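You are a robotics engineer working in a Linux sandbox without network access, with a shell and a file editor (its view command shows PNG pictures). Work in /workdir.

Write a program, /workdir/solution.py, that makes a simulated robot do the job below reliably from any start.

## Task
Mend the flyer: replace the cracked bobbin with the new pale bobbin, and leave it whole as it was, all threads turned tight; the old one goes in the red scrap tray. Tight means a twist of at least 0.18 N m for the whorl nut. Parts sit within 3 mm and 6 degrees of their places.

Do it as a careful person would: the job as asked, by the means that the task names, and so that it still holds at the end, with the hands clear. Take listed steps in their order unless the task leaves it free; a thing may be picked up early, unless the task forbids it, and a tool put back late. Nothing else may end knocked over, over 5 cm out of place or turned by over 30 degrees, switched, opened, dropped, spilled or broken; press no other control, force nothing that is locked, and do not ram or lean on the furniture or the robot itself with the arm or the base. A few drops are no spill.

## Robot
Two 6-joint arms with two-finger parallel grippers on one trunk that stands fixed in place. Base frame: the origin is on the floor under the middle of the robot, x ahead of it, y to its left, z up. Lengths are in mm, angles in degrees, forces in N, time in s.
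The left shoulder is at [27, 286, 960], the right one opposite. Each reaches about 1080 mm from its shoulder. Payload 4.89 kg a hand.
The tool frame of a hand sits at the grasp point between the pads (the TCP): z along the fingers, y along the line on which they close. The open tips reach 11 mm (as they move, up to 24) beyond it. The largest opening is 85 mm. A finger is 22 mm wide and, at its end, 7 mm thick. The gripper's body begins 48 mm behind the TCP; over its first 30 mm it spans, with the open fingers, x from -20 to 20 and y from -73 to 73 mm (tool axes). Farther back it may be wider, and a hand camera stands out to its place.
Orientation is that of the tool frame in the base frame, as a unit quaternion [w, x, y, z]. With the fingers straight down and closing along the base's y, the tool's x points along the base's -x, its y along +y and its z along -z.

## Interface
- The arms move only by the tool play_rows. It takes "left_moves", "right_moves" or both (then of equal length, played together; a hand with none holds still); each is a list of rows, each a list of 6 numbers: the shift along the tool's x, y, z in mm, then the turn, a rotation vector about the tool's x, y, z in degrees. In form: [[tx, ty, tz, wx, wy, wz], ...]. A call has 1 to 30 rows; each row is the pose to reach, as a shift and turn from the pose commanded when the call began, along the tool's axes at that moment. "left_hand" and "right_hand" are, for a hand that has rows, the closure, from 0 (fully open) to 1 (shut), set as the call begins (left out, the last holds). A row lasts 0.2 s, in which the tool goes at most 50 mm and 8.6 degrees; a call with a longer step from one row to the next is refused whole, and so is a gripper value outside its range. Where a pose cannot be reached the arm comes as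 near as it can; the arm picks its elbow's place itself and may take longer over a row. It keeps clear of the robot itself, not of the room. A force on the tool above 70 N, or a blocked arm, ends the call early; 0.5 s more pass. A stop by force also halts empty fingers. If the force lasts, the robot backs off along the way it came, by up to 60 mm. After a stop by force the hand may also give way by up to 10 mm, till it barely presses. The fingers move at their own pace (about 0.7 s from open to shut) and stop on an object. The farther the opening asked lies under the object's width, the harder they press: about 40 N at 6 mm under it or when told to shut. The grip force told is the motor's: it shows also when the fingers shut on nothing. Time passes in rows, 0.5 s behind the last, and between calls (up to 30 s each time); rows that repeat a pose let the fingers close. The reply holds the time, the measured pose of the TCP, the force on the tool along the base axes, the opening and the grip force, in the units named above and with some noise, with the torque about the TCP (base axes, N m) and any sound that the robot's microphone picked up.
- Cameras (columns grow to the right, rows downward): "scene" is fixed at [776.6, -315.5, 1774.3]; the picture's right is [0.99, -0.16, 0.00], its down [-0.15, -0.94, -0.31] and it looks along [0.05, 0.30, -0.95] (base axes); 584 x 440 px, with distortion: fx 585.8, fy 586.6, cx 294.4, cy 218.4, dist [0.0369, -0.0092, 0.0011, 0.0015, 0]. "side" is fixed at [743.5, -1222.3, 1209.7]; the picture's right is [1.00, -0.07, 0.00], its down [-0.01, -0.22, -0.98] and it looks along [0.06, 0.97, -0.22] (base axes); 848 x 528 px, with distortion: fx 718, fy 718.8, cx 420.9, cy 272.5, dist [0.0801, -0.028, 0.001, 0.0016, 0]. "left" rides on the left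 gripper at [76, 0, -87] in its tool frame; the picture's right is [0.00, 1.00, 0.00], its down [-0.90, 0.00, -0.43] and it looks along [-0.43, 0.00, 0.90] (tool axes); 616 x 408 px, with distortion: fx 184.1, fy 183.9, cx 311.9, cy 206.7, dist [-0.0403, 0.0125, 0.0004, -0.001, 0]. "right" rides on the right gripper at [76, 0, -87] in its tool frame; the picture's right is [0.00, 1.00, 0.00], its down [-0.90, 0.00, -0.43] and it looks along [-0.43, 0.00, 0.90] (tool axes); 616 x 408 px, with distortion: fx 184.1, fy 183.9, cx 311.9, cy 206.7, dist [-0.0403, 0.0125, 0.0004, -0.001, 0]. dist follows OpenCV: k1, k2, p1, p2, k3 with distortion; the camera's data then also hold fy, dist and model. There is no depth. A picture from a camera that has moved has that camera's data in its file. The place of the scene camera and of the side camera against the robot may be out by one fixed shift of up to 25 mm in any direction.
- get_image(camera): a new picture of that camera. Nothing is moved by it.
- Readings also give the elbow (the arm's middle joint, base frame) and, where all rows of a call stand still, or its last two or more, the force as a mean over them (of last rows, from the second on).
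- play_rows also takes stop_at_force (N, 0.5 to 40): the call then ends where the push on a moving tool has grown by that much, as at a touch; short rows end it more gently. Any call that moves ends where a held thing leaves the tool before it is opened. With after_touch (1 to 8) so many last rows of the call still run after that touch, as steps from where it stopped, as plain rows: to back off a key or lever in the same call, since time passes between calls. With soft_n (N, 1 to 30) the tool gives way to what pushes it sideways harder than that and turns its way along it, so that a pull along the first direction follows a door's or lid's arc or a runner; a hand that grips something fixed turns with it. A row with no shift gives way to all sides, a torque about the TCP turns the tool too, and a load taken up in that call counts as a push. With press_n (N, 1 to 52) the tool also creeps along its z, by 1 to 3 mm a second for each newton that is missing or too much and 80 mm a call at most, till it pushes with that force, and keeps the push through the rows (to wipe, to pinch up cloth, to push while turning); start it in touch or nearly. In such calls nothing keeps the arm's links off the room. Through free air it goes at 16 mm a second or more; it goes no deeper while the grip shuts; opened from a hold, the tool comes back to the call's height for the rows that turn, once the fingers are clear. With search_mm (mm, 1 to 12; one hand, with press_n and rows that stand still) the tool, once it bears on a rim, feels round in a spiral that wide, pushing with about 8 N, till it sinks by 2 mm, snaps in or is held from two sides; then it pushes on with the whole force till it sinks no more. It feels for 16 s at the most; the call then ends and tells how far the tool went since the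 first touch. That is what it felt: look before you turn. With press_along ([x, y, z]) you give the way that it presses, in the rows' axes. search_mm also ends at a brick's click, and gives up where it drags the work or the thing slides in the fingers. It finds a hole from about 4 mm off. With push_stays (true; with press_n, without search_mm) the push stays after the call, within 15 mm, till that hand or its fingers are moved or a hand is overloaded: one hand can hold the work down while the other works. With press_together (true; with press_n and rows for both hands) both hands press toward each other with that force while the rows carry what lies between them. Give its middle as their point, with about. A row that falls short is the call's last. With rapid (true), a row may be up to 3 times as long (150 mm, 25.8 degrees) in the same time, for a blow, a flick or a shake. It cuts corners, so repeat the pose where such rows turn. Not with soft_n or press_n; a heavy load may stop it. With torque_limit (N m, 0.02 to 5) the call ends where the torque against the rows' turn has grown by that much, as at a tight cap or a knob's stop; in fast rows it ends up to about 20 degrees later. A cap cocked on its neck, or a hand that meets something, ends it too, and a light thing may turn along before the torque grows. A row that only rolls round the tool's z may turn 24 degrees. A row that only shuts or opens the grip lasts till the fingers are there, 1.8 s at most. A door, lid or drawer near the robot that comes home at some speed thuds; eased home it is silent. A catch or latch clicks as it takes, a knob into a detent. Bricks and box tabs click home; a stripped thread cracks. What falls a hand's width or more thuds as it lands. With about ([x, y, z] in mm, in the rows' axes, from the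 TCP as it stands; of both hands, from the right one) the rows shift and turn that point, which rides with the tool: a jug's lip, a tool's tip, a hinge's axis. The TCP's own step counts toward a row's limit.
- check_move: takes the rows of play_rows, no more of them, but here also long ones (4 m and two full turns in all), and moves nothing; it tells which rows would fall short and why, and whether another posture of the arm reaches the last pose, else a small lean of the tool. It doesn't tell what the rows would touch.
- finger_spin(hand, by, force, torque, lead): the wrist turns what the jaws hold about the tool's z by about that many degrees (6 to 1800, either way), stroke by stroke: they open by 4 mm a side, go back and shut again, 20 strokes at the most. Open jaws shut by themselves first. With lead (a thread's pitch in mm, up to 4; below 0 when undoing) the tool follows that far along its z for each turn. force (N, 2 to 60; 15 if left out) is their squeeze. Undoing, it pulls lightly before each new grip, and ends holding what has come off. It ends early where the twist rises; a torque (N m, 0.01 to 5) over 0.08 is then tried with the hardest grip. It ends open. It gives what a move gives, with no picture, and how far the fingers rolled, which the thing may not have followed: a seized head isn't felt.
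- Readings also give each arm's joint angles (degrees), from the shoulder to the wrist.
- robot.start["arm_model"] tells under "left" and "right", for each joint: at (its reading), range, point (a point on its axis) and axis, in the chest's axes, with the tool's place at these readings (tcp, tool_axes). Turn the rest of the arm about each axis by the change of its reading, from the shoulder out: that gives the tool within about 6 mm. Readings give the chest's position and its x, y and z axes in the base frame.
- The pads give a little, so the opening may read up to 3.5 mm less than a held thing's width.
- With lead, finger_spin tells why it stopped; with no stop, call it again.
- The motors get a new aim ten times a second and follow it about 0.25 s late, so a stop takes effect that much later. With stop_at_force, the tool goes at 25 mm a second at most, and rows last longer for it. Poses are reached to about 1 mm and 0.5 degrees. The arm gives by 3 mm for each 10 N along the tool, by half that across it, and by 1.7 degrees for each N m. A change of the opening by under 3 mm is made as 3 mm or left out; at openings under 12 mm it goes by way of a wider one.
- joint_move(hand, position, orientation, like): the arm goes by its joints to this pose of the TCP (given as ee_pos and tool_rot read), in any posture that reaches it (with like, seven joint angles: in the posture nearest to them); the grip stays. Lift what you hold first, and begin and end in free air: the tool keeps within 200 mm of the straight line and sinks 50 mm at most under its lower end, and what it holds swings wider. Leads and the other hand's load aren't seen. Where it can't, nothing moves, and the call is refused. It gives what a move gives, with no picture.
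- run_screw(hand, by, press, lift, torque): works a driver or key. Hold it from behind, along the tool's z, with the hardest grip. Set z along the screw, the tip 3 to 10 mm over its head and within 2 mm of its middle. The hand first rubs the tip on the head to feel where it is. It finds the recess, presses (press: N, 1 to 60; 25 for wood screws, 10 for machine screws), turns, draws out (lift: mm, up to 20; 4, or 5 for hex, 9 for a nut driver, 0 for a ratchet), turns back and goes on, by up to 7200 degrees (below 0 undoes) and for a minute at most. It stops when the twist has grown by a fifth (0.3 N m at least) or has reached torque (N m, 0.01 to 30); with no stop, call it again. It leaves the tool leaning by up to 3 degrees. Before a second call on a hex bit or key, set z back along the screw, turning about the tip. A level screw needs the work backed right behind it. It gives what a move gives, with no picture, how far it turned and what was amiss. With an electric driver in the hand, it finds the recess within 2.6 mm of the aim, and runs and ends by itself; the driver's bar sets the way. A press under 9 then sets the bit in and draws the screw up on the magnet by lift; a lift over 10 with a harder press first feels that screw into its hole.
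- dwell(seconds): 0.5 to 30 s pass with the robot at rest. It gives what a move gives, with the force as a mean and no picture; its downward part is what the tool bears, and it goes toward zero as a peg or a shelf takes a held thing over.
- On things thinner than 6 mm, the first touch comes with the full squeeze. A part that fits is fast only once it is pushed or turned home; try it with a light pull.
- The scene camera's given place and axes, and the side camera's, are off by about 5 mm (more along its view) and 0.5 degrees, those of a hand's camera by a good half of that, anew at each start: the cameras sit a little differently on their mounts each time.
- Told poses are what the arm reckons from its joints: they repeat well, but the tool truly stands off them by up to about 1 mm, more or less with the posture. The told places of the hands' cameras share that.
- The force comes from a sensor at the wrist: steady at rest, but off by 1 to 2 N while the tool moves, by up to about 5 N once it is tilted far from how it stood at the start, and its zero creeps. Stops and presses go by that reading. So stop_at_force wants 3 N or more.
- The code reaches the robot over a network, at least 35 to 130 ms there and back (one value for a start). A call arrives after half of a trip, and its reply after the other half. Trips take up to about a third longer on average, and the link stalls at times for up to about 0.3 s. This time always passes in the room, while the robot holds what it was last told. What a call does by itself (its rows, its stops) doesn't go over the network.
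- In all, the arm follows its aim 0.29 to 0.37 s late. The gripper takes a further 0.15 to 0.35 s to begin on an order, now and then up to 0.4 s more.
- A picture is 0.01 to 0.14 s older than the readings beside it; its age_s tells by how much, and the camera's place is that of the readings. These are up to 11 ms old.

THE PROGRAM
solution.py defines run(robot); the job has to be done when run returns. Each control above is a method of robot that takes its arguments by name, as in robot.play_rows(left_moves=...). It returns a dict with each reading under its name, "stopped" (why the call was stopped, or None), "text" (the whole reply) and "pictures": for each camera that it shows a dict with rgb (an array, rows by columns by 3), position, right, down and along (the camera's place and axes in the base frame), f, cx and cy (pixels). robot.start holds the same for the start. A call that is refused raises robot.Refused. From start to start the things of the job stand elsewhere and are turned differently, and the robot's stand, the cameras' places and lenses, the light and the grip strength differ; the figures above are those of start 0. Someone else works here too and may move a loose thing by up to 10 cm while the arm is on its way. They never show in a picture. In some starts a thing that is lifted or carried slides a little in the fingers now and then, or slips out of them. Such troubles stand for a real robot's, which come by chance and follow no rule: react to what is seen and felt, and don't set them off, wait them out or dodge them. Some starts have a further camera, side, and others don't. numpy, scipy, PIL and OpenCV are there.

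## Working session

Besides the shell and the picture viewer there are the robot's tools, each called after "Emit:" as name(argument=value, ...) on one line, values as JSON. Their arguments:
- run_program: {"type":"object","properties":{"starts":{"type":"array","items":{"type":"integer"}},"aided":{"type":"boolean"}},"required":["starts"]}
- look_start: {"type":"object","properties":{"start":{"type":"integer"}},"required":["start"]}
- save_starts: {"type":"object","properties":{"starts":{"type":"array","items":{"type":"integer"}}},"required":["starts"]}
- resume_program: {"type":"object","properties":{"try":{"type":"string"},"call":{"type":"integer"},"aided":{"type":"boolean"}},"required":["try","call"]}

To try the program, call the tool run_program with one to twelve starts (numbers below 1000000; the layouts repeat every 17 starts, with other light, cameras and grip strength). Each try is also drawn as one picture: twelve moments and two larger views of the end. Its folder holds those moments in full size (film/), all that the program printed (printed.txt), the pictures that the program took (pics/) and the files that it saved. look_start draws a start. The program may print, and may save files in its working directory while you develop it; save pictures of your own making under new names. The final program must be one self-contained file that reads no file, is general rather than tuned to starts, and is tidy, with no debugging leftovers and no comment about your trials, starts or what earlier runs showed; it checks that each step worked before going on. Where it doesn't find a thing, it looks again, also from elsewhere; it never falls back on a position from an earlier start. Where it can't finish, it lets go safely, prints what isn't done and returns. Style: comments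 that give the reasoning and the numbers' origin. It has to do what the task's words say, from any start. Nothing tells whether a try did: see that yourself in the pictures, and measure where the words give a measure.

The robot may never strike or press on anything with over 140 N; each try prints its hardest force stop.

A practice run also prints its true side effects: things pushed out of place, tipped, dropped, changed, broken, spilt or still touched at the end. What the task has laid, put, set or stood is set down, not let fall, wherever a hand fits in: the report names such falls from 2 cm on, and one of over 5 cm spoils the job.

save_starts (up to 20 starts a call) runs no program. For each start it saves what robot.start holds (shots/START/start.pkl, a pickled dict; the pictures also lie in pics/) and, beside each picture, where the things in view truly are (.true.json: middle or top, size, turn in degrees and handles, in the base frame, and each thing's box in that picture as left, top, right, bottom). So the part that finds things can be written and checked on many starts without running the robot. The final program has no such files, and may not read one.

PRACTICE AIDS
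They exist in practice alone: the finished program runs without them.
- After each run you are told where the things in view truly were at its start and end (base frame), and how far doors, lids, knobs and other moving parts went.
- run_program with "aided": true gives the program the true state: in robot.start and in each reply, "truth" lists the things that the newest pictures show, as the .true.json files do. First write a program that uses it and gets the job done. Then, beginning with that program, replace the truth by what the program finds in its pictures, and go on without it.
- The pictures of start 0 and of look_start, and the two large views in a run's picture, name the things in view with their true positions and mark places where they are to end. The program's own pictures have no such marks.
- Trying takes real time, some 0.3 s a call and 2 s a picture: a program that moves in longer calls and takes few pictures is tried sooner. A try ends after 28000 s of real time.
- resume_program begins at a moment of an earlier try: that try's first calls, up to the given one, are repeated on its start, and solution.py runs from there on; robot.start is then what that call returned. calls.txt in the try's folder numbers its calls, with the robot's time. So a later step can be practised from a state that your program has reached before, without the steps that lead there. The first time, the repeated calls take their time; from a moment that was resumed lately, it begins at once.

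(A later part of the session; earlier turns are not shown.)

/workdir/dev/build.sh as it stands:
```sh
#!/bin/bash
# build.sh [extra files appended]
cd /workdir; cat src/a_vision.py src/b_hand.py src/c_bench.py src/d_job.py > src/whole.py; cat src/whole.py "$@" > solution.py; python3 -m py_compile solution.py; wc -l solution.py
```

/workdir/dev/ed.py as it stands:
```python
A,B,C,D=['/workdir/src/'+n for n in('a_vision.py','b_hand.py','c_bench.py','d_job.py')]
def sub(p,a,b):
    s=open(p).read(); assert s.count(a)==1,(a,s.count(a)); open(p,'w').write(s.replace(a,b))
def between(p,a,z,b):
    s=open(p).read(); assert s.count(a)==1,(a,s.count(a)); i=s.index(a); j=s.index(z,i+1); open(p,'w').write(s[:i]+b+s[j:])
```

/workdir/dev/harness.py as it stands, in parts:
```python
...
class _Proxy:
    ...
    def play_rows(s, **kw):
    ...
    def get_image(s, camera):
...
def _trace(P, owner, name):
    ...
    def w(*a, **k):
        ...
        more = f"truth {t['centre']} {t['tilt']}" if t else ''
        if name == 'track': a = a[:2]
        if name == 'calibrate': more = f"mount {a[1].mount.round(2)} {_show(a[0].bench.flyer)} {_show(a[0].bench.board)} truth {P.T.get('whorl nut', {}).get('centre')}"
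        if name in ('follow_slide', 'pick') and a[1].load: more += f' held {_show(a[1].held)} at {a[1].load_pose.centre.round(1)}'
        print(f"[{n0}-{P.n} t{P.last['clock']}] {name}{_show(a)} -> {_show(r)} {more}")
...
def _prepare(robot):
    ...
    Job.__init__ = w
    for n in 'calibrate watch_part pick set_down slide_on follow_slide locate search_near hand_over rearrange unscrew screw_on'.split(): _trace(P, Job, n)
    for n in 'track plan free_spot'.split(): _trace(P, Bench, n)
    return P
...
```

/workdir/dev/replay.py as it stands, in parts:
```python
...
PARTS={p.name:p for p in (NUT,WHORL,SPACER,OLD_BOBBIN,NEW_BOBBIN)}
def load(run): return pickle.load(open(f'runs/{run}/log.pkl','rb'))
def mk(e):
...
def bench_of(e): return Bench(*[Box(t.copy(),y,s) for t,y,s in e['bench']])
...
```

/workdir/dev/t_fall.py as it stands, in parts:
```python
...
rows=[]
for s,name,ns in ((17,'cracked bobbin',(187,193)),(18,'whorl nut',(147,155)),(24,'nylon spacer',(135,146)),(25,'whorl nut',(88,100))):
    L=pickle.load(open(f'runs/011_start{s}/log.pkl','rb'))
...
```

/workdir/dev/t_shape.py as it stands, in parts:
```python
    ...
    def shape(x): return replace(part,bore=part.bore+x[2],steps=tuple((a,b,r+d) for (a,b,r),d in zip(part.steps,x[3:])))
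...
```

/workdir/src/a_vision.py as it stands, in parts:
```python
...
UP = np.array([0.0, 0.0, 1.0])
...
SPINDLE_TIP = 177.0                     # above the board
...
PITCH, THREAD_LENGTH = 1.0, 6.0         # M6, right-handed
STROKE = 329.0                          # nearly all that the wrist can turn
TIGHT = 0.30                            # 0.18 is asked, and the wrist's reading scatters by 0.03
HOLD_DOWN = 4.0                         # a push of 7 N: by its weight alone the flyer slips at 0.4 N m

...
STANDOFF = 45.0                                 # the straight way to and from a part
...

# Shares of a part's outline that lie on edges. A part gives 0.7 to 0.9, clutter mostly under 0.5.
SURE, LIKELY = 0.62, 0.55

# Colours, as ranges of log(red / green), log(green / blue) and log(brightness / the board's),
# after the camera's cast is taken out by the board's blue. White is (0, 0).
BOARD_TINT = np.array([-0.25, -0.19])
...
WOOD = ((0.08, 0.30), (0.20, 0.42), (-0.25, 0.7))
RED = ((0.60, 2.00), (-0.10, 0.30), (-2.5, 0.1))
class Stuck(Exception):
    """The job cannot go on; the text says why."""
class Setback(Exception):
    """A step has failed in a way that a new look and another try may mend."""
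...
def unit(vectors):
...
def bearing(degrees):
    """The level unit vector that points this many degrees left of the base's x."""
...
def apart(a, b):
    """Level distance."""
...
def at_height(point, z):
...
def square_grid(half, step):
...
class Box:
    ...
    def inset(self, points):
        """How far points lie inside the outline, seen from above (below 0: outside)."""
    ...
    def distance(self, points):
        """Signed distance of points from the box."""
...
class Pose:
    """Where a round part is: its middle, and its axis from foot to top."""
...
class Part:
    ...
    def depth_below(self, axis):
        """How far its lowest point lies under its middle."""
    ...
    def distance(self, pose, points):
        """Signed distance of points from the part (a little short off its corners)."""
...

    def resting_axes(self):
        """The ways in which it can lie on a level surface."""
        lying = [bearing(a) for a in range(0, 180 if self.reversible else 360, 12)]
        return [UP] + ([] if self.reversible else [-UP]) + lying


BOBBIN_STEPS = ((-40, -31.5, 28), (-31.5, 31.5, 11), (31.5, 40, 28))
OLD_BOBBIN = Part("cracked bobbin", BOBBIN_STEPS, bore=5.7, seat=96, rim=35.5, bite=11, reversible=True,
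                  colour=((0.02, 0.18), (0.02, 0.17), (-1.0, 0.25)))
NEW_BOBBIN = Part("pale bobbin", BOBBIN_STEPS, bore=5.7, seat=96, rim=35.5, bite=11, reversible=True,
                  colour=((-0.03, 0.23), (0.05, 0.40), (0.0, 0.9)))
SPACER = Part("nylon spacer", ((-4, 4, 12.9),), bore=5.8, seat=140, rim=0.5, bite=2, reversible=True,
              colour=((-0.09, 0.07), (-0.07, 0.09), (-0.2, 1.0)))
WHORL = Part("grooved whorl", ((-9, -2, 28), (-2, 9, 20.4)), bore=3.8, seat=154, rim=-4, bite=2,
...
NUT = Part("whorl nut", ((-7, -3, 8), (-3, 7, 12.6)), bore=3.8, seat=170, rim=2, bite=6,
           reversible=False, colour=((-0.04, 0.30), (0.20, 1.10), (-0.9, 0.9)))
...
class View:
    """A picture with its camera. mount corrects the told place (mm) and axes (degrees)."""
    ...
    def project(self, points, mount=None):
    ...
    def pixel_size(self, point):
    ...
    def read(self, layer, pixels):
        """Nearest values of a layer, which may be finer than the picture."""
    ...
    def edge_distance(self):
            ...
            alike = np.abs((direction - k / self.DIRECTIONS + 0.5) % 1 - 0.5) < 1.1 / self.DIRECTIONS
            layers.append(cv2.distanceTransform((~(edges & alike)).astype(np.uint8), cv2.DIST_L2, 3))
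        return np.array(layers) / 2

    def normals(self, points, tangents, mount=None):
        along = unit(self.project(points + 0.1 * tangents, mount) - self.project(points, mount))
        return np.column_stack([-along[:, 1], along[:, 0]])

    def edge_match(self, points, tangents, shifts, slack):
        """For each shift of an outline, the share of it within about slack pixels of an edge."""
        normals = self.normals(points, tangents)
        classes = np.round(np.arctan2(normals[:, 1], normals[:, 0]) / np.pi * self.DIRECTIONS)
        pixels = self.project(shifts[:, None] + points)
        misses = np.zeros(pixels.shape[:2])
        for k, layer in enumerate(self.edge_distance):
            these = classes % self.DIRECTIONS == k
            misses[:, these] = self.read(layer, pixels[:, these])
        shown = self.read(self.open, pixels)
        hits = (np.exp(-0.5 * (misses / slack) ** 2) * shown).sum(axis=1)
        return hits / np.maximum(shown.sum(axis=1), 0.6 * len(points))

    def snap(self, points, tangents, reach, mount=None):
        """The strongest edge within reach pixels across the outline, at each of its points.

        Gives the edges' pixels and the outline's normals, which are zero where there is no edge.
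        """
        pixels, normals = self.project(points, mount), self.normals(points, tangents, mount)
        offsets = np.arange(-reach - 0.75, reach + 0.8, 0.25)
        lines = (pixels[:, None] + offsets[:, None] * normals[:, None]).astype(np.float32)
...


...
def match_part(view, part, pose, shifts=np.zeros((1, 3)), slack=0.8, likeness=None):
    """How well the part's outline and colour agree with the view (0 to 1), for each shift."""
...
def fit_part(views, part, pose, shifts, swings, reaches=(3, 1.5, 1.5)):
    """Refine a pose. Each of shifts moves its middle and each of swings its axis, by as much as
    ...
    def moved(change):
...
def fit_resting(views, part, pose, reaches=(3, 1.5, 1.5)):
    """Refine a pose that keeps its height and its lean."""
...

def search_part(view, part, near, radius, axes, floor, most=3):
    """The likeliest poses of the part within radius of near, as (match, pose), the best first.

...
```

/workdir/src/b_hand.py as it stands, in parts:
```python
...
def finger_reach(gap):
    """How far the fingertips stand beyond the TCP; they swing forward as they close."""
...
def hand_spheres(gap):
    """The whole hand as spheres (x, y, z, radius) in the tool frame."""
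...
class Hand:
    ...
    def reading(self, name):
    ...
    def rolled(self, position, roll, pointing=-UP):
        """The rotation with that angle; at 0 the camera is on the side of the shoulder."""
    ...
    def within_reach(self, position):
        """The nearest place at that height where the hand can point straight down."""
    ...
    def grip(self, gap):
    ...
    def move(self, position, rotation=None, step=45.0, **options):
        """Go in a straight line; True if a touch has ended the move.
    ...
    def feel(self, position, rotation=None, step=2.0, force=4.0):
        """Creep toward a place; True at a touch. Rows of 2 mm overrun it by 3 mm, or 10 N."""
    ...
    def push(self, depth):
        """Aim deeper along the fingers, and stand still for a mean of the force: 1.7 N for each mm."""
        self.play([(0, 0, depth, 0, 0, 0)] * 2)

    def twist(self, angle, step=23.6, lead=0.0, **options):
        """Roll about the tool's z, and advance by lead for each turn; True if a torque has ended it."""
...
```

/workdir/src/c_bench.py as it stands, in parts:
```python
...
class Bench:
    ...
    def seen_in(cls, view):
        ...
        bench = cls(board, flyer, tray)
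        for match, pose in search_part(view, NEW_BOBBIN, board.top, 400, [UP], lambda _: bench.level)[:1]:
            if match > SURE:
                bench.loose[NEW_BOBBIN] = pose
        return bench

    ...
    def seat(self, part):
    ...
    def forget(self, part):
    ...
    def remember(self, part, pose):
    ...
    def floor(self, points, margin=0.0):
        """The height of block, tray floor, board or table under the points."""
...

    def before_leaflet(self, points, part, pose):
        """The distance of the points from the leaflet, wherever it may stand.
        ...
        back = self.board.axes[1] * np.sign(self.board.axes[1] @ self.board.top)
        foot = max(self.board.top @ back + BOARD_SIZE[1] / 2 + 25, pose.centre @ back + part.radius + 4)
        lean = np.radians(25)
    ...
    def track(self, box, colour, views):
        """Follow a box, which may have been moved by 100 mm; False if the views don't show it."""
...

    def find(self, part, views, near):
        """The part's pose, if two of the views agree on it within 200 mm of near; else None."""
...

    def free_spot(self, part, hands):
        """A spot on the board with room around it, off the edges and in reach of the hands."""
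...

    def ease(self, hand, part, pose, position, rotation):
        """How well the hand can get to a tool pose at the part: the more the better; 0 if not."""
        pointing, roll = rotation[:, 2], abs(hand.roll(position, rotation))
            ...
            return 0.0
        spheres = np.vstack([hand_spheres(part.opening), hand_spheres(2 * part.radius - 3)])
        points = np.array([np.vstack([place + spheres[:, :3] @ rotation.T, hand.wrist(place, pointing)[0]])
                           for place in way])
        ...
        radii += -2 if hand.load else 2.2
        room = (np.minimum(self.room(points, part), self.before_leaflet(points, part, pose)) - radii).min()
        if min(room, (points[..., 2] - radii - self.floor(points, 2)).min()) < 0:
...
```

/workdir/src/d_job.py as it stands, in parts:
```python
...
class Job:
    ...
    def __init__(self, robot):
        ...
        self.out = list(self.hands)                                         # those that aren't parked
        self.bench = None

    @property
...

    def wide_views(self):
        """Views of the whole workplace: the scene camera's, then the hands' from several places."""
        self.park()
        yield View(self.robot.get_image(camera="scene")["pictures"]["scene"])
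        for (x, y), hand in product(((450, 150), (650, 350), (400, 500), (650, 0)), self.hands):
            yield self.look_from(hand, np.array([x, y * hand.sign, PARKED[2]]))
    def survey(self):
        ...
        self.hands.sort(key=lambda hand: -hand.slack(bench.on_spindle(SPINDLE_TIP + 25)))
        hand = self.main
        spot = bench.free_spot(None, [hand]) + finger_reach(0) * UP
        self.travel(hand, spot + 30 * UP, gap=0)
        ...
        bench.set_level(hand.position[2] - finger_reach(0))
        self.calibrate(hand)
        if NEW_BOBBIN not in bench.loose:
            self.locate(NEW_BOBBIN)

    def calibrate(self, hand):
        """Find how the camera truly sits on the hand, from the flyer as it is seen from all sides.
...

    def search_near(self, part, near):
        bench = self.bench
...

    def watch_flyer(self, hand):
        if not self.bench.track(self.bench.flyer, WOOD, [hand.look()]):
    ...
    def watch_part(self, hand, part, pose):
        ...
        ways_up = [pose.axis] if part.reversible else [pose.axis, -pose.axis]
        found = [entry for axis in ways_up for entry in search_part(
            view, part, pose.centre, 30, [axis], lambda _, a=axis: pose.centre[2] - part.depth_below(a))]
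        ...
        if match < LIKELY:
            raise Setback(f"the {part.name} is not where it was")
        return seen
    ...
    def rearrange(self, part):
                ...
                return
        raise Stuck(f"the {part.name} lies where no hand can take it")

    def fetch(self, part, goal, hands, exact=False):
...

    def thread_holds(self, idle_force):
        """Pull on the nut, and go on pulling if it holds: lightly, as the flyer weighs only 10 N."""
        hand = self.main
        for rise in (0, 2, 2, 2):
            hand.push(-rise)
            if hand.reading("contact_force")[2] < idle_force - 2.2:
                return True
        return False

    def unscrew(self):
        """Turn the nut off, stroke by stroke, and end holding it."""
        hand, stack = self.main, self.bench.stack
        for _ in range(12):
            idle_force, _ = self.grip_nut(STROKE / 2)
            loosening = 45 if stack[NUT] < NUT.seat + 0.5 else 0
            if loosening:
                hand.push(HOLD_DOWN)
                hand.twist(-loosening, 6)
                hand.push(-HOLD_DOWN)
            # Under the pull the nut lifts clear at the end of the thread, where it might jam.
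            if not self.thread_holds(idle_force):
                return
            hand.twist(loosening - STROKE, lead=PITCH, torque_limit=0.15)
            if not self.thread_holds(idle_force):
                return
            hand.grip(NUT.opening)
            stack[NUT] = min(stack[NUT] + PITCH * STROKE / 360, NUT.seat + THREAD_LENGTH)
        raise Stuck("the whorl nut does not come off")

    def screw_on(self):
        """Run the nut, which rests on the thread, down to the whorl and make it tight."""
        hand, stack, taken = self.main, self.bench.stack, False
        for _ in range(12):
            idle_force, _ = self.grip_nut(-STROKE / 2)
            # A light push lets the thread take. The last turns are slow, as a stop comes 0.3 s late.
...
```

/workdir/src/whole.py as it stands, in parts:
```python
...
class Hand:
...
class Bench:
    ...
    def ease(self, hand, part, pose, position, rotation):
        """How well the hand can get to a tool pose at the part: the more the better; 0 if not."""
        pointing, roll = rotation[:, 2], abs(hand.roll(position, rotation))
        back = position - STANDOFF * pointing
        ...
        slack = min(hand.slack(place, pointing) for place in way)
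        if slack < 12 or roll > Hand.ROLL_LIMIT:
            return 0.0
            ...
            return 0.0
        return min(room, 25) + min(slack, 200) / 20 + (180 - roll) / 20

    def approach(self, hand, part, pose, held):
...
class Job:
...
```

```bash
cd /workdir && cp -r src /tmp/src_011 && cat > /tmp/e2.py <<'EOF'
import sys; sys.path.insert(0,'dev')
from ed import *
# ---- vision
between(A, "# Shares of a part's outline", "\n# Colours", '''# The share of a part's outline that must lie on edges: a part gives 0.5 to 0.9, clutter under 0.3.
LIKELY = 0.42
''')
between(A, "    def resting_axes", "\n\nBOBBIN_STEPS", '''    def resting_axes(self):
        """The ways in which it can lie on a level surface."""
        lying = [bearing(a) for a in range(0, 180 if self.reversible else 360, 12)]
        return [UP] + ([] if self.reversible else [-UP]) + lying

    def leaning_axes(self):
        """The other ways, so closely spaced that its corners move by 10 mm from one to the next."""
        rings = int(np.ceil(np.hypot(self.radius, self.half) * np.pi / 2 / 10))
        leans = np.arange(1, rings) * np.pi / 2 / rings
        axes = [np.cos(lean) * UP + np.sin(lean) * bearing(angle) for lean in leans
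                for angle in np.linspace(0, 360, int(4 * rings * np.sin(lean)) + 1, endpoint=False)]
        return axes if self.reversible else axes + [-axis for axis in axes]
''')
sub(A, """            layers.append(cv2.distanceTransform((~(edges & alike)).astype(np.uint8), cv2.DIST_L2, 3))
        return np.array(layers) / 2
""", """            distance = cv2.distanceTransform((~(edges & alike)).astype(np.uint8), cv2.DIST_L2, 3)
            layers.append(np.minimum(distance / 2, 99).astype(np.float16))
        return layers
""")
between(A, "    def normals(", "    def snap(", '''    def normals(self, points, tangents, mount=None):
        """Normals of an outline in the picture, as long as 1 mm of it looks there."""
        along = 10 * (self.project(points + 0.1 * tangents, mount) - self.project(points, mount))
        return np.column_stack([-along[:, 1], along[:, 0]])

    def edge_match(self, points, tangents, shifts, slack):
        """For each shift of an outline, the share of it within about slack pixels of an edge.

        The direction that fares worst counts, or any narrow strip would pass for a lying disc.
        """
        normals = self.normals(points, tangents)
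        angles = np.arctan2(normals[:, 1], normals[:, 0])
        classes = np.round(angles / np.pi * self.DIRECTIONS) % self.DIRECTIONS
        pixels = self.project(shifts[:, None] + points)
        misses = np.zeros(pixels.shape[:2])
        for k, layer in enumerate(self.edge_distance):
            misses[:, classes == k] = self.read(layer, pixels[:, classes == k])
        shown = self.read(self.open, pixels)
        directions = np.arange(self.DIRECTIONS) * np.pi / self.DIRECTIONS
        weights = np.linalg.norm(normals, axis=1)[:, None] * np.cos(angles[:, None] - directions) ** 2
        hits = (np.exp(-0.5 * (misses / slack) ** 2) * shown) @ weights
        return (hits / np.maximum(shown @ weights, 0.6 * weights.sum(axis=0) + 1e-9)).min(axis=1)

''')
sub(A, "pixels, normals = self.project(points, mount), self.normals(points, tangents, mount)", "pixels, normals = self.project(points, mount), unit(self.normals(points, tangents, mount))")
s=open(A).read(); s=s[:s.index("def search_part(")]+'''def guess_part(view, part, near, radius, axes, floor, slack=1.3):
    """The three likeliest poses of the part within radius of near, right to about slack pixels.

    floor(points) is the height of what it would lie on. The outline changes with the line of
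    sight, so it is drawn anew for each tile of the area.
    """
    likeness = view.likeness(part.colour) * view.open
    tile = 60.0
    tiles = near + square_grid(radius + tile / 2 - 1, tile).reshape(-1, 3)
    found = []
    for middle in tiles[apart(tiles, near) < radius + tile / 2]:
        middle = at_height(middle, floor(middle))
        step = 1.15 * slack * view.pixel_size(middle + part.half * UP)
        shifts = square_grid((tile + step) / 2, step).reshape(-1, 3)
        shifts[:, 2] = floor(middle + shifts) - middle[2]
        for axis in axes:
            centre = middle + part.depth_below(axis) * UP
            match = match_part(view, part, Pose(centre, axis), shifts, slack, likeness)
            if match.max() > 0:
                found.append((match.max(), Pose(centre + shifts[match.argmax()], axis)))
    poses = []
    for _, pose in sorted(found, key=lambda entry: -entry[0]):
        if len(poses) < 3 and not any(apart(pose.centre, other.centre) < 10
                                      and pose.axis @ other.axis > 0.8 for other in poses):
            poses.append(pose)
    return poses


def search_part(view, part, near, radius, axes, floor):
    """The match and the pose that fits best, if the view shows the part there; else (0, None)."""
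    poses = [fit_resting([view], part, pose, (2, 1.5))
             for pose in guess_part(view, part, near, radius, axes, floor)]
    return best_of((match_part(view, part, pose)[0], pose) for pose in poses)


def best_of(matches):
    return max((entry for entry in matches if entry[0] > LIKELY), key=lambda entry: entry[0], default=(0, None))
'''
open(A,'w').write(s)

# ---- bench
between(C, "        for match, pose in search_part(view, NEW_BOBBIN", "        return bench", '''        _, pose = search_part(view, NEW_BOBBIN, board.top, 400, [UP], lambda _: bench.level)
        if pose:
            bench.loose[NEW_BOBBIN] = pose
''')
between(C, "    def find(self", "    def free_spot", '''    def news(self, part, before, now):
        """The places where the part's colour has turned up between two views, the largest first."""
        grid = self.board.top + square_grid(600, 2)
        grid[..., 2] = self.floor(grid) + part.half
        changed = (np.abs(cv2.blur(now.tint - before.tint, (3, 3))) > (0.07, 0.07, 0.15)).any(axis=2)
        fresh = (changed & (now.likeness(part.colour) > 0.3)) * now.open
        plan = cv2.morphologyEx(now.read(fresh, now.project(grid)), cv2.MORPH_OPEN, np.ones((3, 3)))
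        _, _, stats, middles = cv2.connectedComponentsWithStats(cv2.dilate(plan, np.ones((7, 7))))
        largest = 1 + np.argsort(-stats[1:, cv2.CC_STAT_AREA])
        places = [grid[int(row), int(column)] for column, row in middles[largest]]
        return [place for place in places
                if all(apart(place, pose.centre) > other.radius for other, pose in self.loose.items())]

    def find(self, part, views, near):
        """The part's pose, if two of the views agree on it within 30 mm of near; else None."""
        level = [self.seat(part)] if apart(near, self.flyer.top) < 40 else []
        rough = list(level)
        for view in views:
            level += guess_part(view, part, near, 30, part.resting_axes(), self.floor)
            for pose in guess_part(view, part, near, 30, part.resting_axes() + part.leaning_axes(), self.floor, 2.5):
                # One view leaves open how high it lies: the others settle that.
                sight = view.eye - pose.centre
                shifts = np.outer(np.arange(-30, 50, 2), sight / sight[2])
                match = sum(match_part(other, part, pose, shifts, 2.5) for other in views)
                rough.append(Pose(pose.centre + shifts[match.argmax()], pose.axis))
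        # Mostly it lies level. A pose in which it is propped on something must fit clearly better.
        fitted = ([(1.0, fit_resting(views, part, pose)) for pose in level]
                  + [(0.88, fit_part(views, part, pose, 10 * np.eye(3), 0.2 * np.eye(3), (4, 2.5, 1.5)))
                     for pose in rough])
        _, found = best_of((credit * sorted(match_part(view, part, pose)[0] for view in views)[-2], pose)
                           for credit, pose in fitted
                           if all(other.distance(there, pose.centre) > 0 for other, there in self.poses.items()))
        if found and part.reversible and found.axis[2] < 0:
            return Pose(found.centre, -found.axis)
        return found

''')
sub(C, '''    def ease(self, hand, part, pose, position, rotation):
''', '''    def way_out(self, part):
        """The level shift that takes a part farthest from what is around it."""
        pose = self.loose[part]
        ways = 35 * np.array([bearing(angle) for angle in range(0, 360, 15)])
        points = pose.centre + np.linspace(0.3, 1, 4)[:, None, None] * ways
        room = np.minimum(self.room(points, part), self.before_leaflet(points, part, pose.centre))
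        room = np.minimum(room, np.abs(self.board.inset(points)))
        return ways[room.sum(axis=0).argmax()]

    def ease(self, hand, part, pose, position, rotation, shut=False):
''')
sub(C, """        spheres = np.vstack([hand_spheres(part.opening), hand_spheres(2 * part.radius - 3)])
""", """        spheres = np.vstack([hand_spheres(gap) for gap in ([0] if shut else [part.opening, 2 * part.radius - 3])])
""")
sub(C, "    def before_leaflet(self, points, part, pose):", "    def before_leaflet(self, points, part, centre):")
sub(C, "pose.centre @ back + part.radius + 4", "centre @ back + part.radius + 4")
sub(C, "self.before_leaflet(points, part, pose)) - radii", "self.before_leaflet(points, part, pose.centre)) - radii")

# ---- job
sub(D, "        self.bench = None\n", "        self.bench, self.first_scene = None, None\n")
sub(D, '''    def wide_views(self):
        """Views of the whole workplace: the scene camera's, then the hands' from several places."""
        self.park()
        yield View(self.robot.get_image(camera="scene")["pictures"]["scene"])
''', '''    def scene(self, mount):
        self.park()
        return View(self.robot.get_image(camera="scene")["pictures"]["scene"], mount)

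    def wide_views(self):
        """Views of the whole workplace: the scene camera's, then the hands' from several places."""
        self.first_scene = self.scene(np.zeros(6))
        yield self.first_scene
''')
sub(D, """        hand = self.main
        spot = bench.free_spot(None""", """        hand, seeming = self.main, bench.board.top.copy()
        spot = bench.free_spot(None""")
sub(D, """        self.calibrate(hand)
        if NEW_BOBBIN not in bench.loose:
""", """        self.calibrate(hand)
        # The scene camera stands off its told place by as much as it has misplaced the board.
        self.first_scene.mount[:3] = self.first_scene.axes @ (bench.board.top - seeming)
        if NEW_BOBBIN not in bench.loose:
""")
between(D, "    def search_near", "    def watch_flyer", '''    def views_of(self, part, near, closely):
        """Views from around a place where the part may be, by a hand that gets there."""
        bench = self.bench
        above = at_height(near, bench.level + SPINDLE_TIP + 30)
        hand = min(self.hands, key=lambda hand: max(60, apart(hand.within_reach(above), above)))
        if not hand.calibrated:
            self.calibrate(hand)
        low = hand.within_reach(at_height(near, bench.level + 110 + 2 * part.half))
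        hub = low + 70 * UP     # as the wrist turns, the hand sweeps 100 mm around this point
        if closely and min(bench.room(hub), bench.before_leaflet(hub, part, near)) > 100:
            above = low
        views = self.look_around(hand, above)
        for box, colour in ((bench.flyer, WOOD), (bench.tray, RED)):
            if apart(box.top, hand.position) < 150:
                bench.track(box, colour, views)
        return views

    def hints(self, part):
        """Places where a lost part may be: under the hand, where the scene has changed, and
        wherever else something looks like it."""
        bench, last = self.bench, self.out[-1].position
        yield bench.flyer.top if apart(last, bench.flyer.top) < 60 else last
        yield from bench.news(part, self.first_scene, self.scene(self.first_scene.mount))[:4]
        places = [bench.board.top + (along, across, 0) @ bench.board.axes
                  for along, across in product((-280, 0, 280), (-110, 110))]
        for near in sorted([bench.flyer.top] + places, key=lambda place: apart(place, last)):
            _, pose = best_of(search_part(view, part, near, 170, part.resting_axes(), bench.floor)
                              for view in self.views_of(part, near, closely=False))
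            if pose:
                yield pose.centre

    def locate(self, part):
        """Find a part that has fallen or been moved."""
        bench = self.bench
        bench.forget(part)
        for near in self.hints(part):
            pose = bench.find(part, self.views_of(part, near, closely=True), near)
            if pose:
                bench.remember(part, pose)
                return
        raise Stuck(f"the {part.name} is nowhere to be seen")

''')
between(D, "        found = [entry for axis in ways_up", "            raise Setback(f\"the {part.name} is not where", '''        _, seen = best_of(search_part(view, part, pose.centre, 30, [axis],
                                      lambda _, axis=axis: pose.centre[2] - part.depth_below(axis))
                          for axis in ways_up)
        if not seen:
''')
sub(D, '''        raise Stuck(f"the {part.name} lies where no hand can take it")
''', '''        self.drag_clear(part)
        self.locate(part)

    def drag_clear(self, part):
        """Press the shut fingers on a part that leaves them no room, and draw it into the open."""
        bench = self.bench
        if part not in bench.loose:
            raise Stuck("no hand can get at the spindle")
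        pose, way = bench.loose[part], bench.way_out(part)
        column = pose.centre + np.outer(np.arange(50), UP)
        top = column[part.distance(pose, column) <= 0][-1]
        for lean, hand in product(np.radians([0, 15, 30, 45]), self.hands):
            pointings = [np.sin(lean) * bearing(angle) - np.cos(lean) * UP for angle in range(0, 360, 30)]
            choices = [(position, hand.rolled(position, roll, pointing)) for pointing in pointings
                       for position in [top - finger_reach(0) * pointing] for roll in range(-150, 151, 30)]
            ease = [bench.ease(hand, part, pose, *choice, shut=True) for choice in choices]
            if max(ease) > 0:
                position, rotation = choices[np.argmax(ease)]
                self.travel(hand, position - STANDOFF * rotation[:, 2], rotation, 0)
                if hand.feel(position + 6 * rotation[:, 2], rotation):
                    hand.move(hand.position + way, step=3, press_n=6, press_along=list(-UP @ rotation))
                self.let_go(hand, 0)
                return
        raise Stuck(f"the {part.name} lies where no hand can take it")
''')
between(D, "    def thread_holds", "    def screw_on", '''    def thread_holds(self, idle_force):
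        """Pull on the nut by 1 mm at a time, as the flyer weighs only 10 N; False if it comes along."""
        hand = self.main
        for rise in range(1, 5):
            hand.push(-1)
            if hand.reading("contact_force")[2] < idle_force - 2.5:
                hand.push(rise)
                return True
        return False

    def unscrew(self):
        """Turn the nut off, stroke by stroke, and end holding it."""
        hand, stack = self.main, self.bench.stack
        for _ in range(12):
            idle_force, _ = self.grip_nut(STROKE / 2)
            undone, turn = stack[NUT] - NUT.seat, STROKE
            if undone < PITCH / 2:
                hand.push(HOLD_DOWN)
                hand.twist(-45, 6)
                hand.push(-HOLD_DOWN)
                turn -= 45
            if not self.thread_holds(idle_force):
                return
            # At the end of the thread the nut may jam and take the flyer along. So it is
            # kept under a slight pull, and turned slowly there, as a stop comes 0.3 s late.
            hand.push(-0.5)
            hand.twist(-turn, 9 if undone > THREAD_LENGTH - 2 else 23.6, PITCH, torque_limit=0.15)
            if not self.thread_holds(idle_force):
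                return
            hand.grip(NUT.opening)
            stack[NUT] = min(stack[NUT] + PITCH * STROKE / 360, NUT.seat + THREAD_LENGTH)
        raise Stuck("the whorl nut does not come off")

''')
sub(B, "1.7 N for each mm", "2 to 3 N for each mm")
sub(A, "HOLD_DOWN = 4.0                         # a push of 7 N", "HOLD_DOWN = 4.0                         # a push of 9 N")
EOF
python /tmp/e2.py && dev/build.sh dev/harness.py && cat > /tmp/t.py <<'EOF'
import sys; sys.path[:0]=['dev']
from replay import *
S=pickle.load(open('/tmp/S.pkl','rb')); rng=np.random.default_rng(0)
L=load('011_start17'); S.append(('17','cracked bobbin',Pose(np.array([975,-194,786.]),UP),True,[e for e in L if 187<=e['n']<=193]))
for run,name,pose,true,E in S[::-1][int(sys.argv[1])::2]:
    if apart(pose.centre,E[0]['p'])>135: continue
    V=list(map(mk,E)); b=bench_of(E[-1]); b.stack={}; t=time.time()
    f=b.find(PARTS[name],V,pose.centre+rng.normal(0,8,3)); T=E[-1]['truth'][name]
    print(run[-2:],name[:9],true,T['centre'],T['tilt'],'->',f and ((f.centre-T['centre']).round(1),int(f.lean),sorted(match_part(v,PARTS[name],f)[0] for v in V)[-2].round(2)),round(time.time()-t))
EOF
(OMP_NUM_THREADS=1 timeout 550 python /tmp/t.py 0 > /tmp/o0 & OMP_NUM_THREADS=1 timeout 550 python /tmp/t.py 1 > /tmp/o1; wait; cat /tmp/o0 /tmp/o1 | sed 's/array//; s/np.float64//')
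```

```text
1514 solution.py
17 cracked b True [975.0, -194.0, 786.0] 108 -> (([ 0.1, -2.2,  0. ]), 72, (0.66)) 20
19 whorl nut True [507.0, 222.0, 755.0] 0 -> (([-0.8, -0.6,  0.1]), 0, (0.89)) 13
19 pale bobb True [633.0, 186.0, 788.0] 0 -> (([0.1, 0.2, 0.1]), 0, (0.9)) 15
19 whorl nut True [577.0, 34.0, 924.0] 0 -> (([-0.1, -0.1, -0.6]), 3, (0.78)) 9
28 nylon spa True [692.0, -18.0, 888.0] 0 -> (([0.4, 0.2, 0. ]), 0, (0.72)) 9
27 whorl nut True [560.0, 24.0, 755.0] 0 -> (([ 0.2, -1.2,  0.1]), 0, (0.92)) 11
25 whorl nut False [429.0, 84.0, 761.0] 90 -> (([417.7,  32.9,  47.6]), 93, (0.63)) 11
25 whorl nut False [429.0, 84.0, 761.0] 90 -> (([417.9,  31.8,  45.7]), 80, (0.55)) 11
25 whorl nut False [429.0, 84.0, 761.0] 90 -> None 12
24 nylon spa False [617.0, -117.0, 782.0] 0 -> None 10
24 nylon spa False [617.0, -117.0, 782.0] 0 -> None 9
23 whorl nut False [339.0, 18.0, 7.0] 0 -> None 12
22 whorl nut True [641.0, 213.0, 755.0] 0 -> (([-0.6,  0. , -0.1]), 0, (0.83)) 11
21 cracked b True [464.0, -481.0, 844.0] 0 -> (([-0.5, -0.6,  0.3]), 0, (0.63)) 18
21 grooved w True [392.0, -177.0, 757.0] 180 -> (([ 0.5, -0.8,  0.3]), 180, (0.87)) 15
21 whorl nut True [404.0, -263.0, 755.0] 0 -> (([ 0.4, -0.9,  0.3]), 0, (0.88)) 12
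20 nylon spa True [780.0, -59.0, 888.0] 0 -> (([0.8, 0.5, 0.5]), 0, (0.64)) 12
20 whorl nut True [780.0, -59.0, 924.0] 0 -> (([0.4, 0.5, 0.3]), 2, (0.78)) 14
19 cracked b True [578.0, 34.0, 844.0] 0 -> (([-0.8, -0.4,  0. ]), 0, (0.66)) 20
19 grooved w True [682.0, 11.0, 757.0] 180 -> (([-1.3, -0.8,  0. ]), 180, (0.86)) 15
18 whorl nut True [609.0, 218.0, 761.0] 90 -> (([ 0.3, -0.5, -0.6]), 90, (0.51)) 12
17 nylon spa True [830.0, -223.0, 752.0] 0 -> (([ 0.5, -0.8,  0.3]), 0, (0.81)) 11
25 whorl nut True [658.0, 175.0, 755.0] 180 -> (([0.3, 0.2, 0.4]), 0, (0.83)) 13
19 whorl nut True [505.0, 223.0, 755.0] 0 -> (([-0.5, -0.6,  0.1]), 0, (0.88)) 12
19 whorl nut True [504.0, 204.0, 755.0] 0 -> (([-0.5, -0.7,  0.1]), 0, (0.87)) 13
19 grooved w True [577.0, 34.0, 902.0] 0 -> (([-0.3, -0.4,  0.1]), 0, (0.7)) 14
28 grooved w True [523.0, 58.0, 757.0] 0 -> (([ 0. , -0.1,  0. ]), 0, (0.89)) 10
28 whorl nut True [691.0, -18.0, 924.0] 0 -> (([0.7, 0.3, 0.2]), 4, (0.8)) 12
25 whorl nut True [429.0, 84.0, 761.0] 90 -> (([-0.4,  1.2,  0.1]), 90, (0.57)) 9
25 whorl nut False [429.0, 84.0, 761.0] 90 -> None 10
25 whorl nut False [429.0, 84.0, 761.0] 90 -> (([416.6,  32.3,  50.1]), 89, (0.48)) 12
24 nylon spa False [617.0, -117.0, 782.0] 0 -> (([251.7, 190.2, -29.2]), 90, (0.5)) 10
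24 grooved w True [668.0, -153.0, 902.0] 0 -> (([-0.1,  0.3, -0.1]), 0, (0.71)) 15
21 nylon spa True [347.0, -380.0, 752.0] 180 -> (([ 0.3, -0.7,  0.3]), 0, (0.9)) 11
21 nylon spa True [387.0, -336.0, 752.0] 180 -> (([ 0.7, -0.5,  0.3]), 0, (0.88)) 9
21 grooved w True [392.0, -177.0, 757.0] 180 -> (([ 0.2, -0.5,  0.3]), 180, (0.87)) 11
20 cracked b True [780.0, -60.0, 844.0] 0 -> (([0.8, 1.5, 0.5]), 0, (0.62)) 17
20 grooved w True [780.0, -59.0, 902.0] 0 -> (([0.2, 0.9, 0.5]), 0, (0.6)) 17
19 pale bobb True [633.0, 186.0, 788.0] 0 -> (([0. , 0.2, 0. ]), 0, (0.9)) 21
19 nylon spa True [401.0, 158.0, 752.0] 180 -> (([-0.9, -0.1,  0. ]), 0, (0.87)) 11
19 whorl nut True [578.0, 34.0, 924.0] 0 -> (([-1.1,  0.3, -0.9]), 3, (0.79)) 13
18 whorl nut False [609.0, 218.0, 761.0] 90 -> None 13
18 whorl nut False [609.0, 218.0, 761.0] 90 -> None 12
17 grooved w True [768.0, -44.0, 902.0] 0 -> (([ 0.7, -0.9,  0.3]), 0, (0.61)) 16
```

```bash
cd /workdir && cat > /tmp/e3.py <<'EOF'
import sys; sys.path.insert(0,'dev')
from ed import *
sub(C, """                           for credit, pose in fitted
                           if all(other.distance(there, pose.centre) > 0 for other, there in self.poses.items()))
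""", """                           for credit, pose in fitted if self.possible(part, pose))
""")
sub(C, '''    def find(self''', '''    def possible(self, part, pose):
        """Whether something could bear the part there (unlike its picture on the leaflet), and no
        other part is known to be in that place."""
        support = min(self.room(pose.centre), pose.centre[2] - self.floor(pose.centre, part.radius))
        return (support < np.hypot(part.radius, part.half) + 3
                and all(other.distance(there, pose.centre) > 0 for other, there in self.poses.items()))

    def find(self''')
sub(C, """        return min(room, 25) + min(slack, 200) / 20 + (180 - roll) / 20
""", """        # It also turns as little as it can; an empty hand leaves its wrist the most play.
        wanted = hand.roll(hand.position, hand.rotation) if hand.load else 0
        return min(room, 25) + min(slack, 200) / 20 + (360 - abs(roll - wanted)) / 20
""")
sub(C, "rotation[:, 2], abs(hand.roll(position, rotation))", "rotation[:, 2], hand.roll(position, rotation)")
sub(C, "slack < 12 or roll > Hand.ROLL_LIMIT", "slack < 12 or abs(roll) > Hand.ROLL_LIMIT")
H='dev/harness.py'
sub(H, "locate search_near hand_over", "locate drag_clear hand_over")
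sub(H, "'track plan free_spot'", "'track plan free_spot news find'")
sub(H, "        if name == 'track': a = a[:2]\n", "        if name == 'track': a = a[:2]\n        if name == 'plan': a = (a[1], len(a[2]), *a[3:])\n")
EOF
python /tmp/e3.py
cat > dev/s_drop.py <<'EOF'
# forced drops: open the fingers somewhere in the first carry of each step
import random as _random
_state = {'armed': False}
def _hook(P, side, kw):
    h = {x.side: x for x in P.job.hands}[side]
    who = [f.name for f in _tb.extract_stack()]
    if not (_state['armed'] and h.load) or 'rearrange' in who or 'put_aside' in who or 'travel' not in who: return
    rows = kw[side + '_moves']; rng = _state['rng']
    if np.hypot(*(h.rotation @ rows[-1][:3])[:2]) < 30 and rng.random() < 0.7: return
    _state['armed'] = False
    k = rng.randrange(len(rows)); rows = np.array(rows)
    if k:
        P.r.play_rows(**{side + '_moves': rows[:k].tolist()})
    step = Rotation.from_rotvec(rows[k - 1][3:] if k else [0, 0, 0], degrees=True).inv().apply(rows[0][:3]) * 0.25
    print('FORCED DROP', h.load.name, (h.position + h.rotation @ rows[k][:3]).round())
    return {side + '_hand': max(0.0, 1 - (h.gap + 8) / 85), side + '_moves': [[*(step * i), 0, 0, 0] for i in (1, 2, 3, 4)]}
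def _scenario(P):
    _state['rng'] = _random.Random(str(P.start['left_ee_pos']) + str(P.start['right_contact_force']) + SEED)
    job = Job(P); job.survey(); lost = set()
    for step, part in [(job.take_off, p) for p in (NUT, WHORL, SPACER)] + [(job.scrap, OLD_BOBBIN)] + [(job.put_on, p) for p in (NEW_BOBBIN, SPACER, WHORL, NUT)]:
        if part in lost: break
        _state['armed'] = True
        try: job.persist(step, part)
        except Stuck as e:
            print('STUCK', e); lost.add(part)
            if part in job.bench.stack or part is NEW_BOBBIN: break
            job.free_hands()
    else:
        hand = job.main; _, idle = job.grip_nut(0); hand.push(4); M = []
        for i in range(16): hand.twist(-1.5); M.append(float(round(hand.reading('moment')[2] - idle, 2)))
        print('BREAKAWAY', M); hand.push(-4); job.let_go(hand, 50)
    job.give_up()
SEED = 'a'
EOF
dev/build.sh dev/harness.py dev/s_drop.py && python -c "import solution" && python -m pyflakes src/whole.py; cat > /tmp/t.py <<'EOF'
import sys; sys.path[:0]=['dev']
from replay import *
import glob
for d in sorted(glob.glob('runs/010_*')):
    L=load(d[5:]); e=L[0]; v=mk(e); t=time.time(); b=Bench.seen_in(v); T=e['truth']
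    off=b.flyer.top-T['whorl nut']['centre']; p=b.loose.get(NEW_BOBBIN)
    print(d[-2:],p and ((p.centre-T['pale bobbin']['centre']-off)[:2],match_part(v,NEW_BOBBIN,p)),round(time.time()-t,1),b.news(NUT,v,v), b.way_out(NEW_BOBBIN), end=' | ')
    for e in L:
        if e['tag'].startswith('watch_part'):
            v=mk(e); name=min(PARTS,key=lambda n:np.linalg.norm(np.array(e['truth'][n]['centre'])-e['p']-e['R'][:,2]*70)); c=np.array(e['truth'][name]['centre']); part=PARTS[name]
            r=[search_part(v,part,c,30,[a],lambda _:c[2]-part.half) for a in ([UP] if part.reversible else [UP,-UP])]
            print(name[0],*[round(float(x[0]),2) for x in r],end=', ')
    print()
EOF
python /tmp/t.py | sed 's/array//g'
```

```text
1556 solution.py
18 (([-3.07,  5.46]), ([0.82])) 5.6 [] [-24.75 -24.75   0.  ] | w 0.82 0.0, g 0.81 0.55, n 0.83, c 0.75, p 0.83, p 0.78, n 0.86, g 0.79 0.58, w 0.84 0.0, 
19 (([ 2.37, 28.54]), ([0.81])) 5.7 [] [-30.31 -17.5    0.  ] | w 0.84 0.5, g 0.87 0.55, n 0.87, c 0.83, p 0.87, p 0.89, n 0.89, g 0.76 0.56, w 0.84 0.0, w 0.82 0.0, w 0.88 0.0, w 0.88 0.46, w 0.85 0.48, w 0.87 0.0, w 0.84 0.0, w 0.87 0.0, w 0.86 0.42, 
20 (([5.53, 3.58]), ([0.84])) 4.7 [] [-33.81  -9.06   0.  ] | w 0.77 0.0, g 0.72 0.43, n 0.74, c 0.7, p 0.79, n 0.72, g 0.68 0.0, w 0.75 0.0, 
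21 (([ 1.98, -0.15]), ([0.85])) 4.7 [] [ 0. 35.  0.] | w 0.83 0.45, g 0.79 0.49, n 0.76, c 0.8, p 0.76, n 0.78, g 0.79 0.49, w 0.85 0.45, w 0.84 0.47, w 0.83 0.45, w 0.84 0.0, w 0.84 0.46, 
23 (([3.13, 2.38]), ([0.84])) 6.6 [] [-24.75 -24.75   0.  ] | w 0.82 0.42, g 0.82 0.54, n 0.88, c 0.76, p 0.81, n 0.86, g 0.82 0.57, w 0.82 0.52, 
24 (([3.15, 5.84]), ([0.86])) 6.2 [] [-30.31 -17.5    0.  ] | w 0.85 0.44, g 0.82 0.55, n 0.9, c 0.87, p 0.87, n 0.85, g 0.84 0.55, w 0.86 0.46, 
25 (([1.19, 4.76]), ([0.81])) 6.6 [] [-24.75 -24.75   0.  ] | w 0.67 0.81, 
26 (([2.13, 7.32]), ([0.79])) 5.2 [] [-24.75 -24.75   0.  ] | w 0.8 0.44, g 0.67 0.45, n 0.83, c 0.76, p 0.8, n 0.79, g 0.66 0.46, w 0.81 0.44, 
27 (([4.49, 7.75]), ([0.86])) 4.9 [] [-24.75 -24.75   0.  ] | w 0.88 0.44, g 0.85 0.62, n 0.89, c 0.86, p 0.91, n 0.9, g 0.83 0.6, w 0.86 0.45, 
28 (([1.36, 6.08]), ([0.84])) 5.6 [] [-24.75 -24.75   0.  ] | w 0.87 0.52, g 0.79 0.6, n 0.92, c 0.84, p 0.81, n 0.87, n 0.86, g 0.76 0.57, w 0.85 0.46, 
29 (([3.76, 4.18]), ([0.86])) 6.2 [] [-24.75 -24.75   0.  ] | 
python3.13: No module named pyflakes
Traceback (most recent call last):
  File "/tmp/t.py", line 10, in <module>
    v=mk(e); name=min(PARTS,key=lambda n:np.linalg.norm(np.array(e['truth'][n]['centre'])-e['p']-e['R'][:,2]*70)); c=np.array(e['truth'][name]['centre']); part=PARTS[name]
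                  ~~~^^^^^^^^^^^^^^^^^^^^^^^^^^^^^^^^^^^^^^^^^^^^^^^^^^^^^^^^^^^^^^^^^^^^^^^^^^^^^^^^^^^^^^^^^^^^
  File "/tmp/t.py", line 10, in <lambda>
    v=mk(e); name=min(PARTS,key=lambda n:np.linalg.norm(np.array(e['truth'][n]['centre'])-e['p']-e['R'][:,2]*70)); c=np.array(e['truth'][name]['centre']); part=PARTS[name]
                                                                 ~~~~~~~~~~^^^
KeyError: 'nylon spacer'
```

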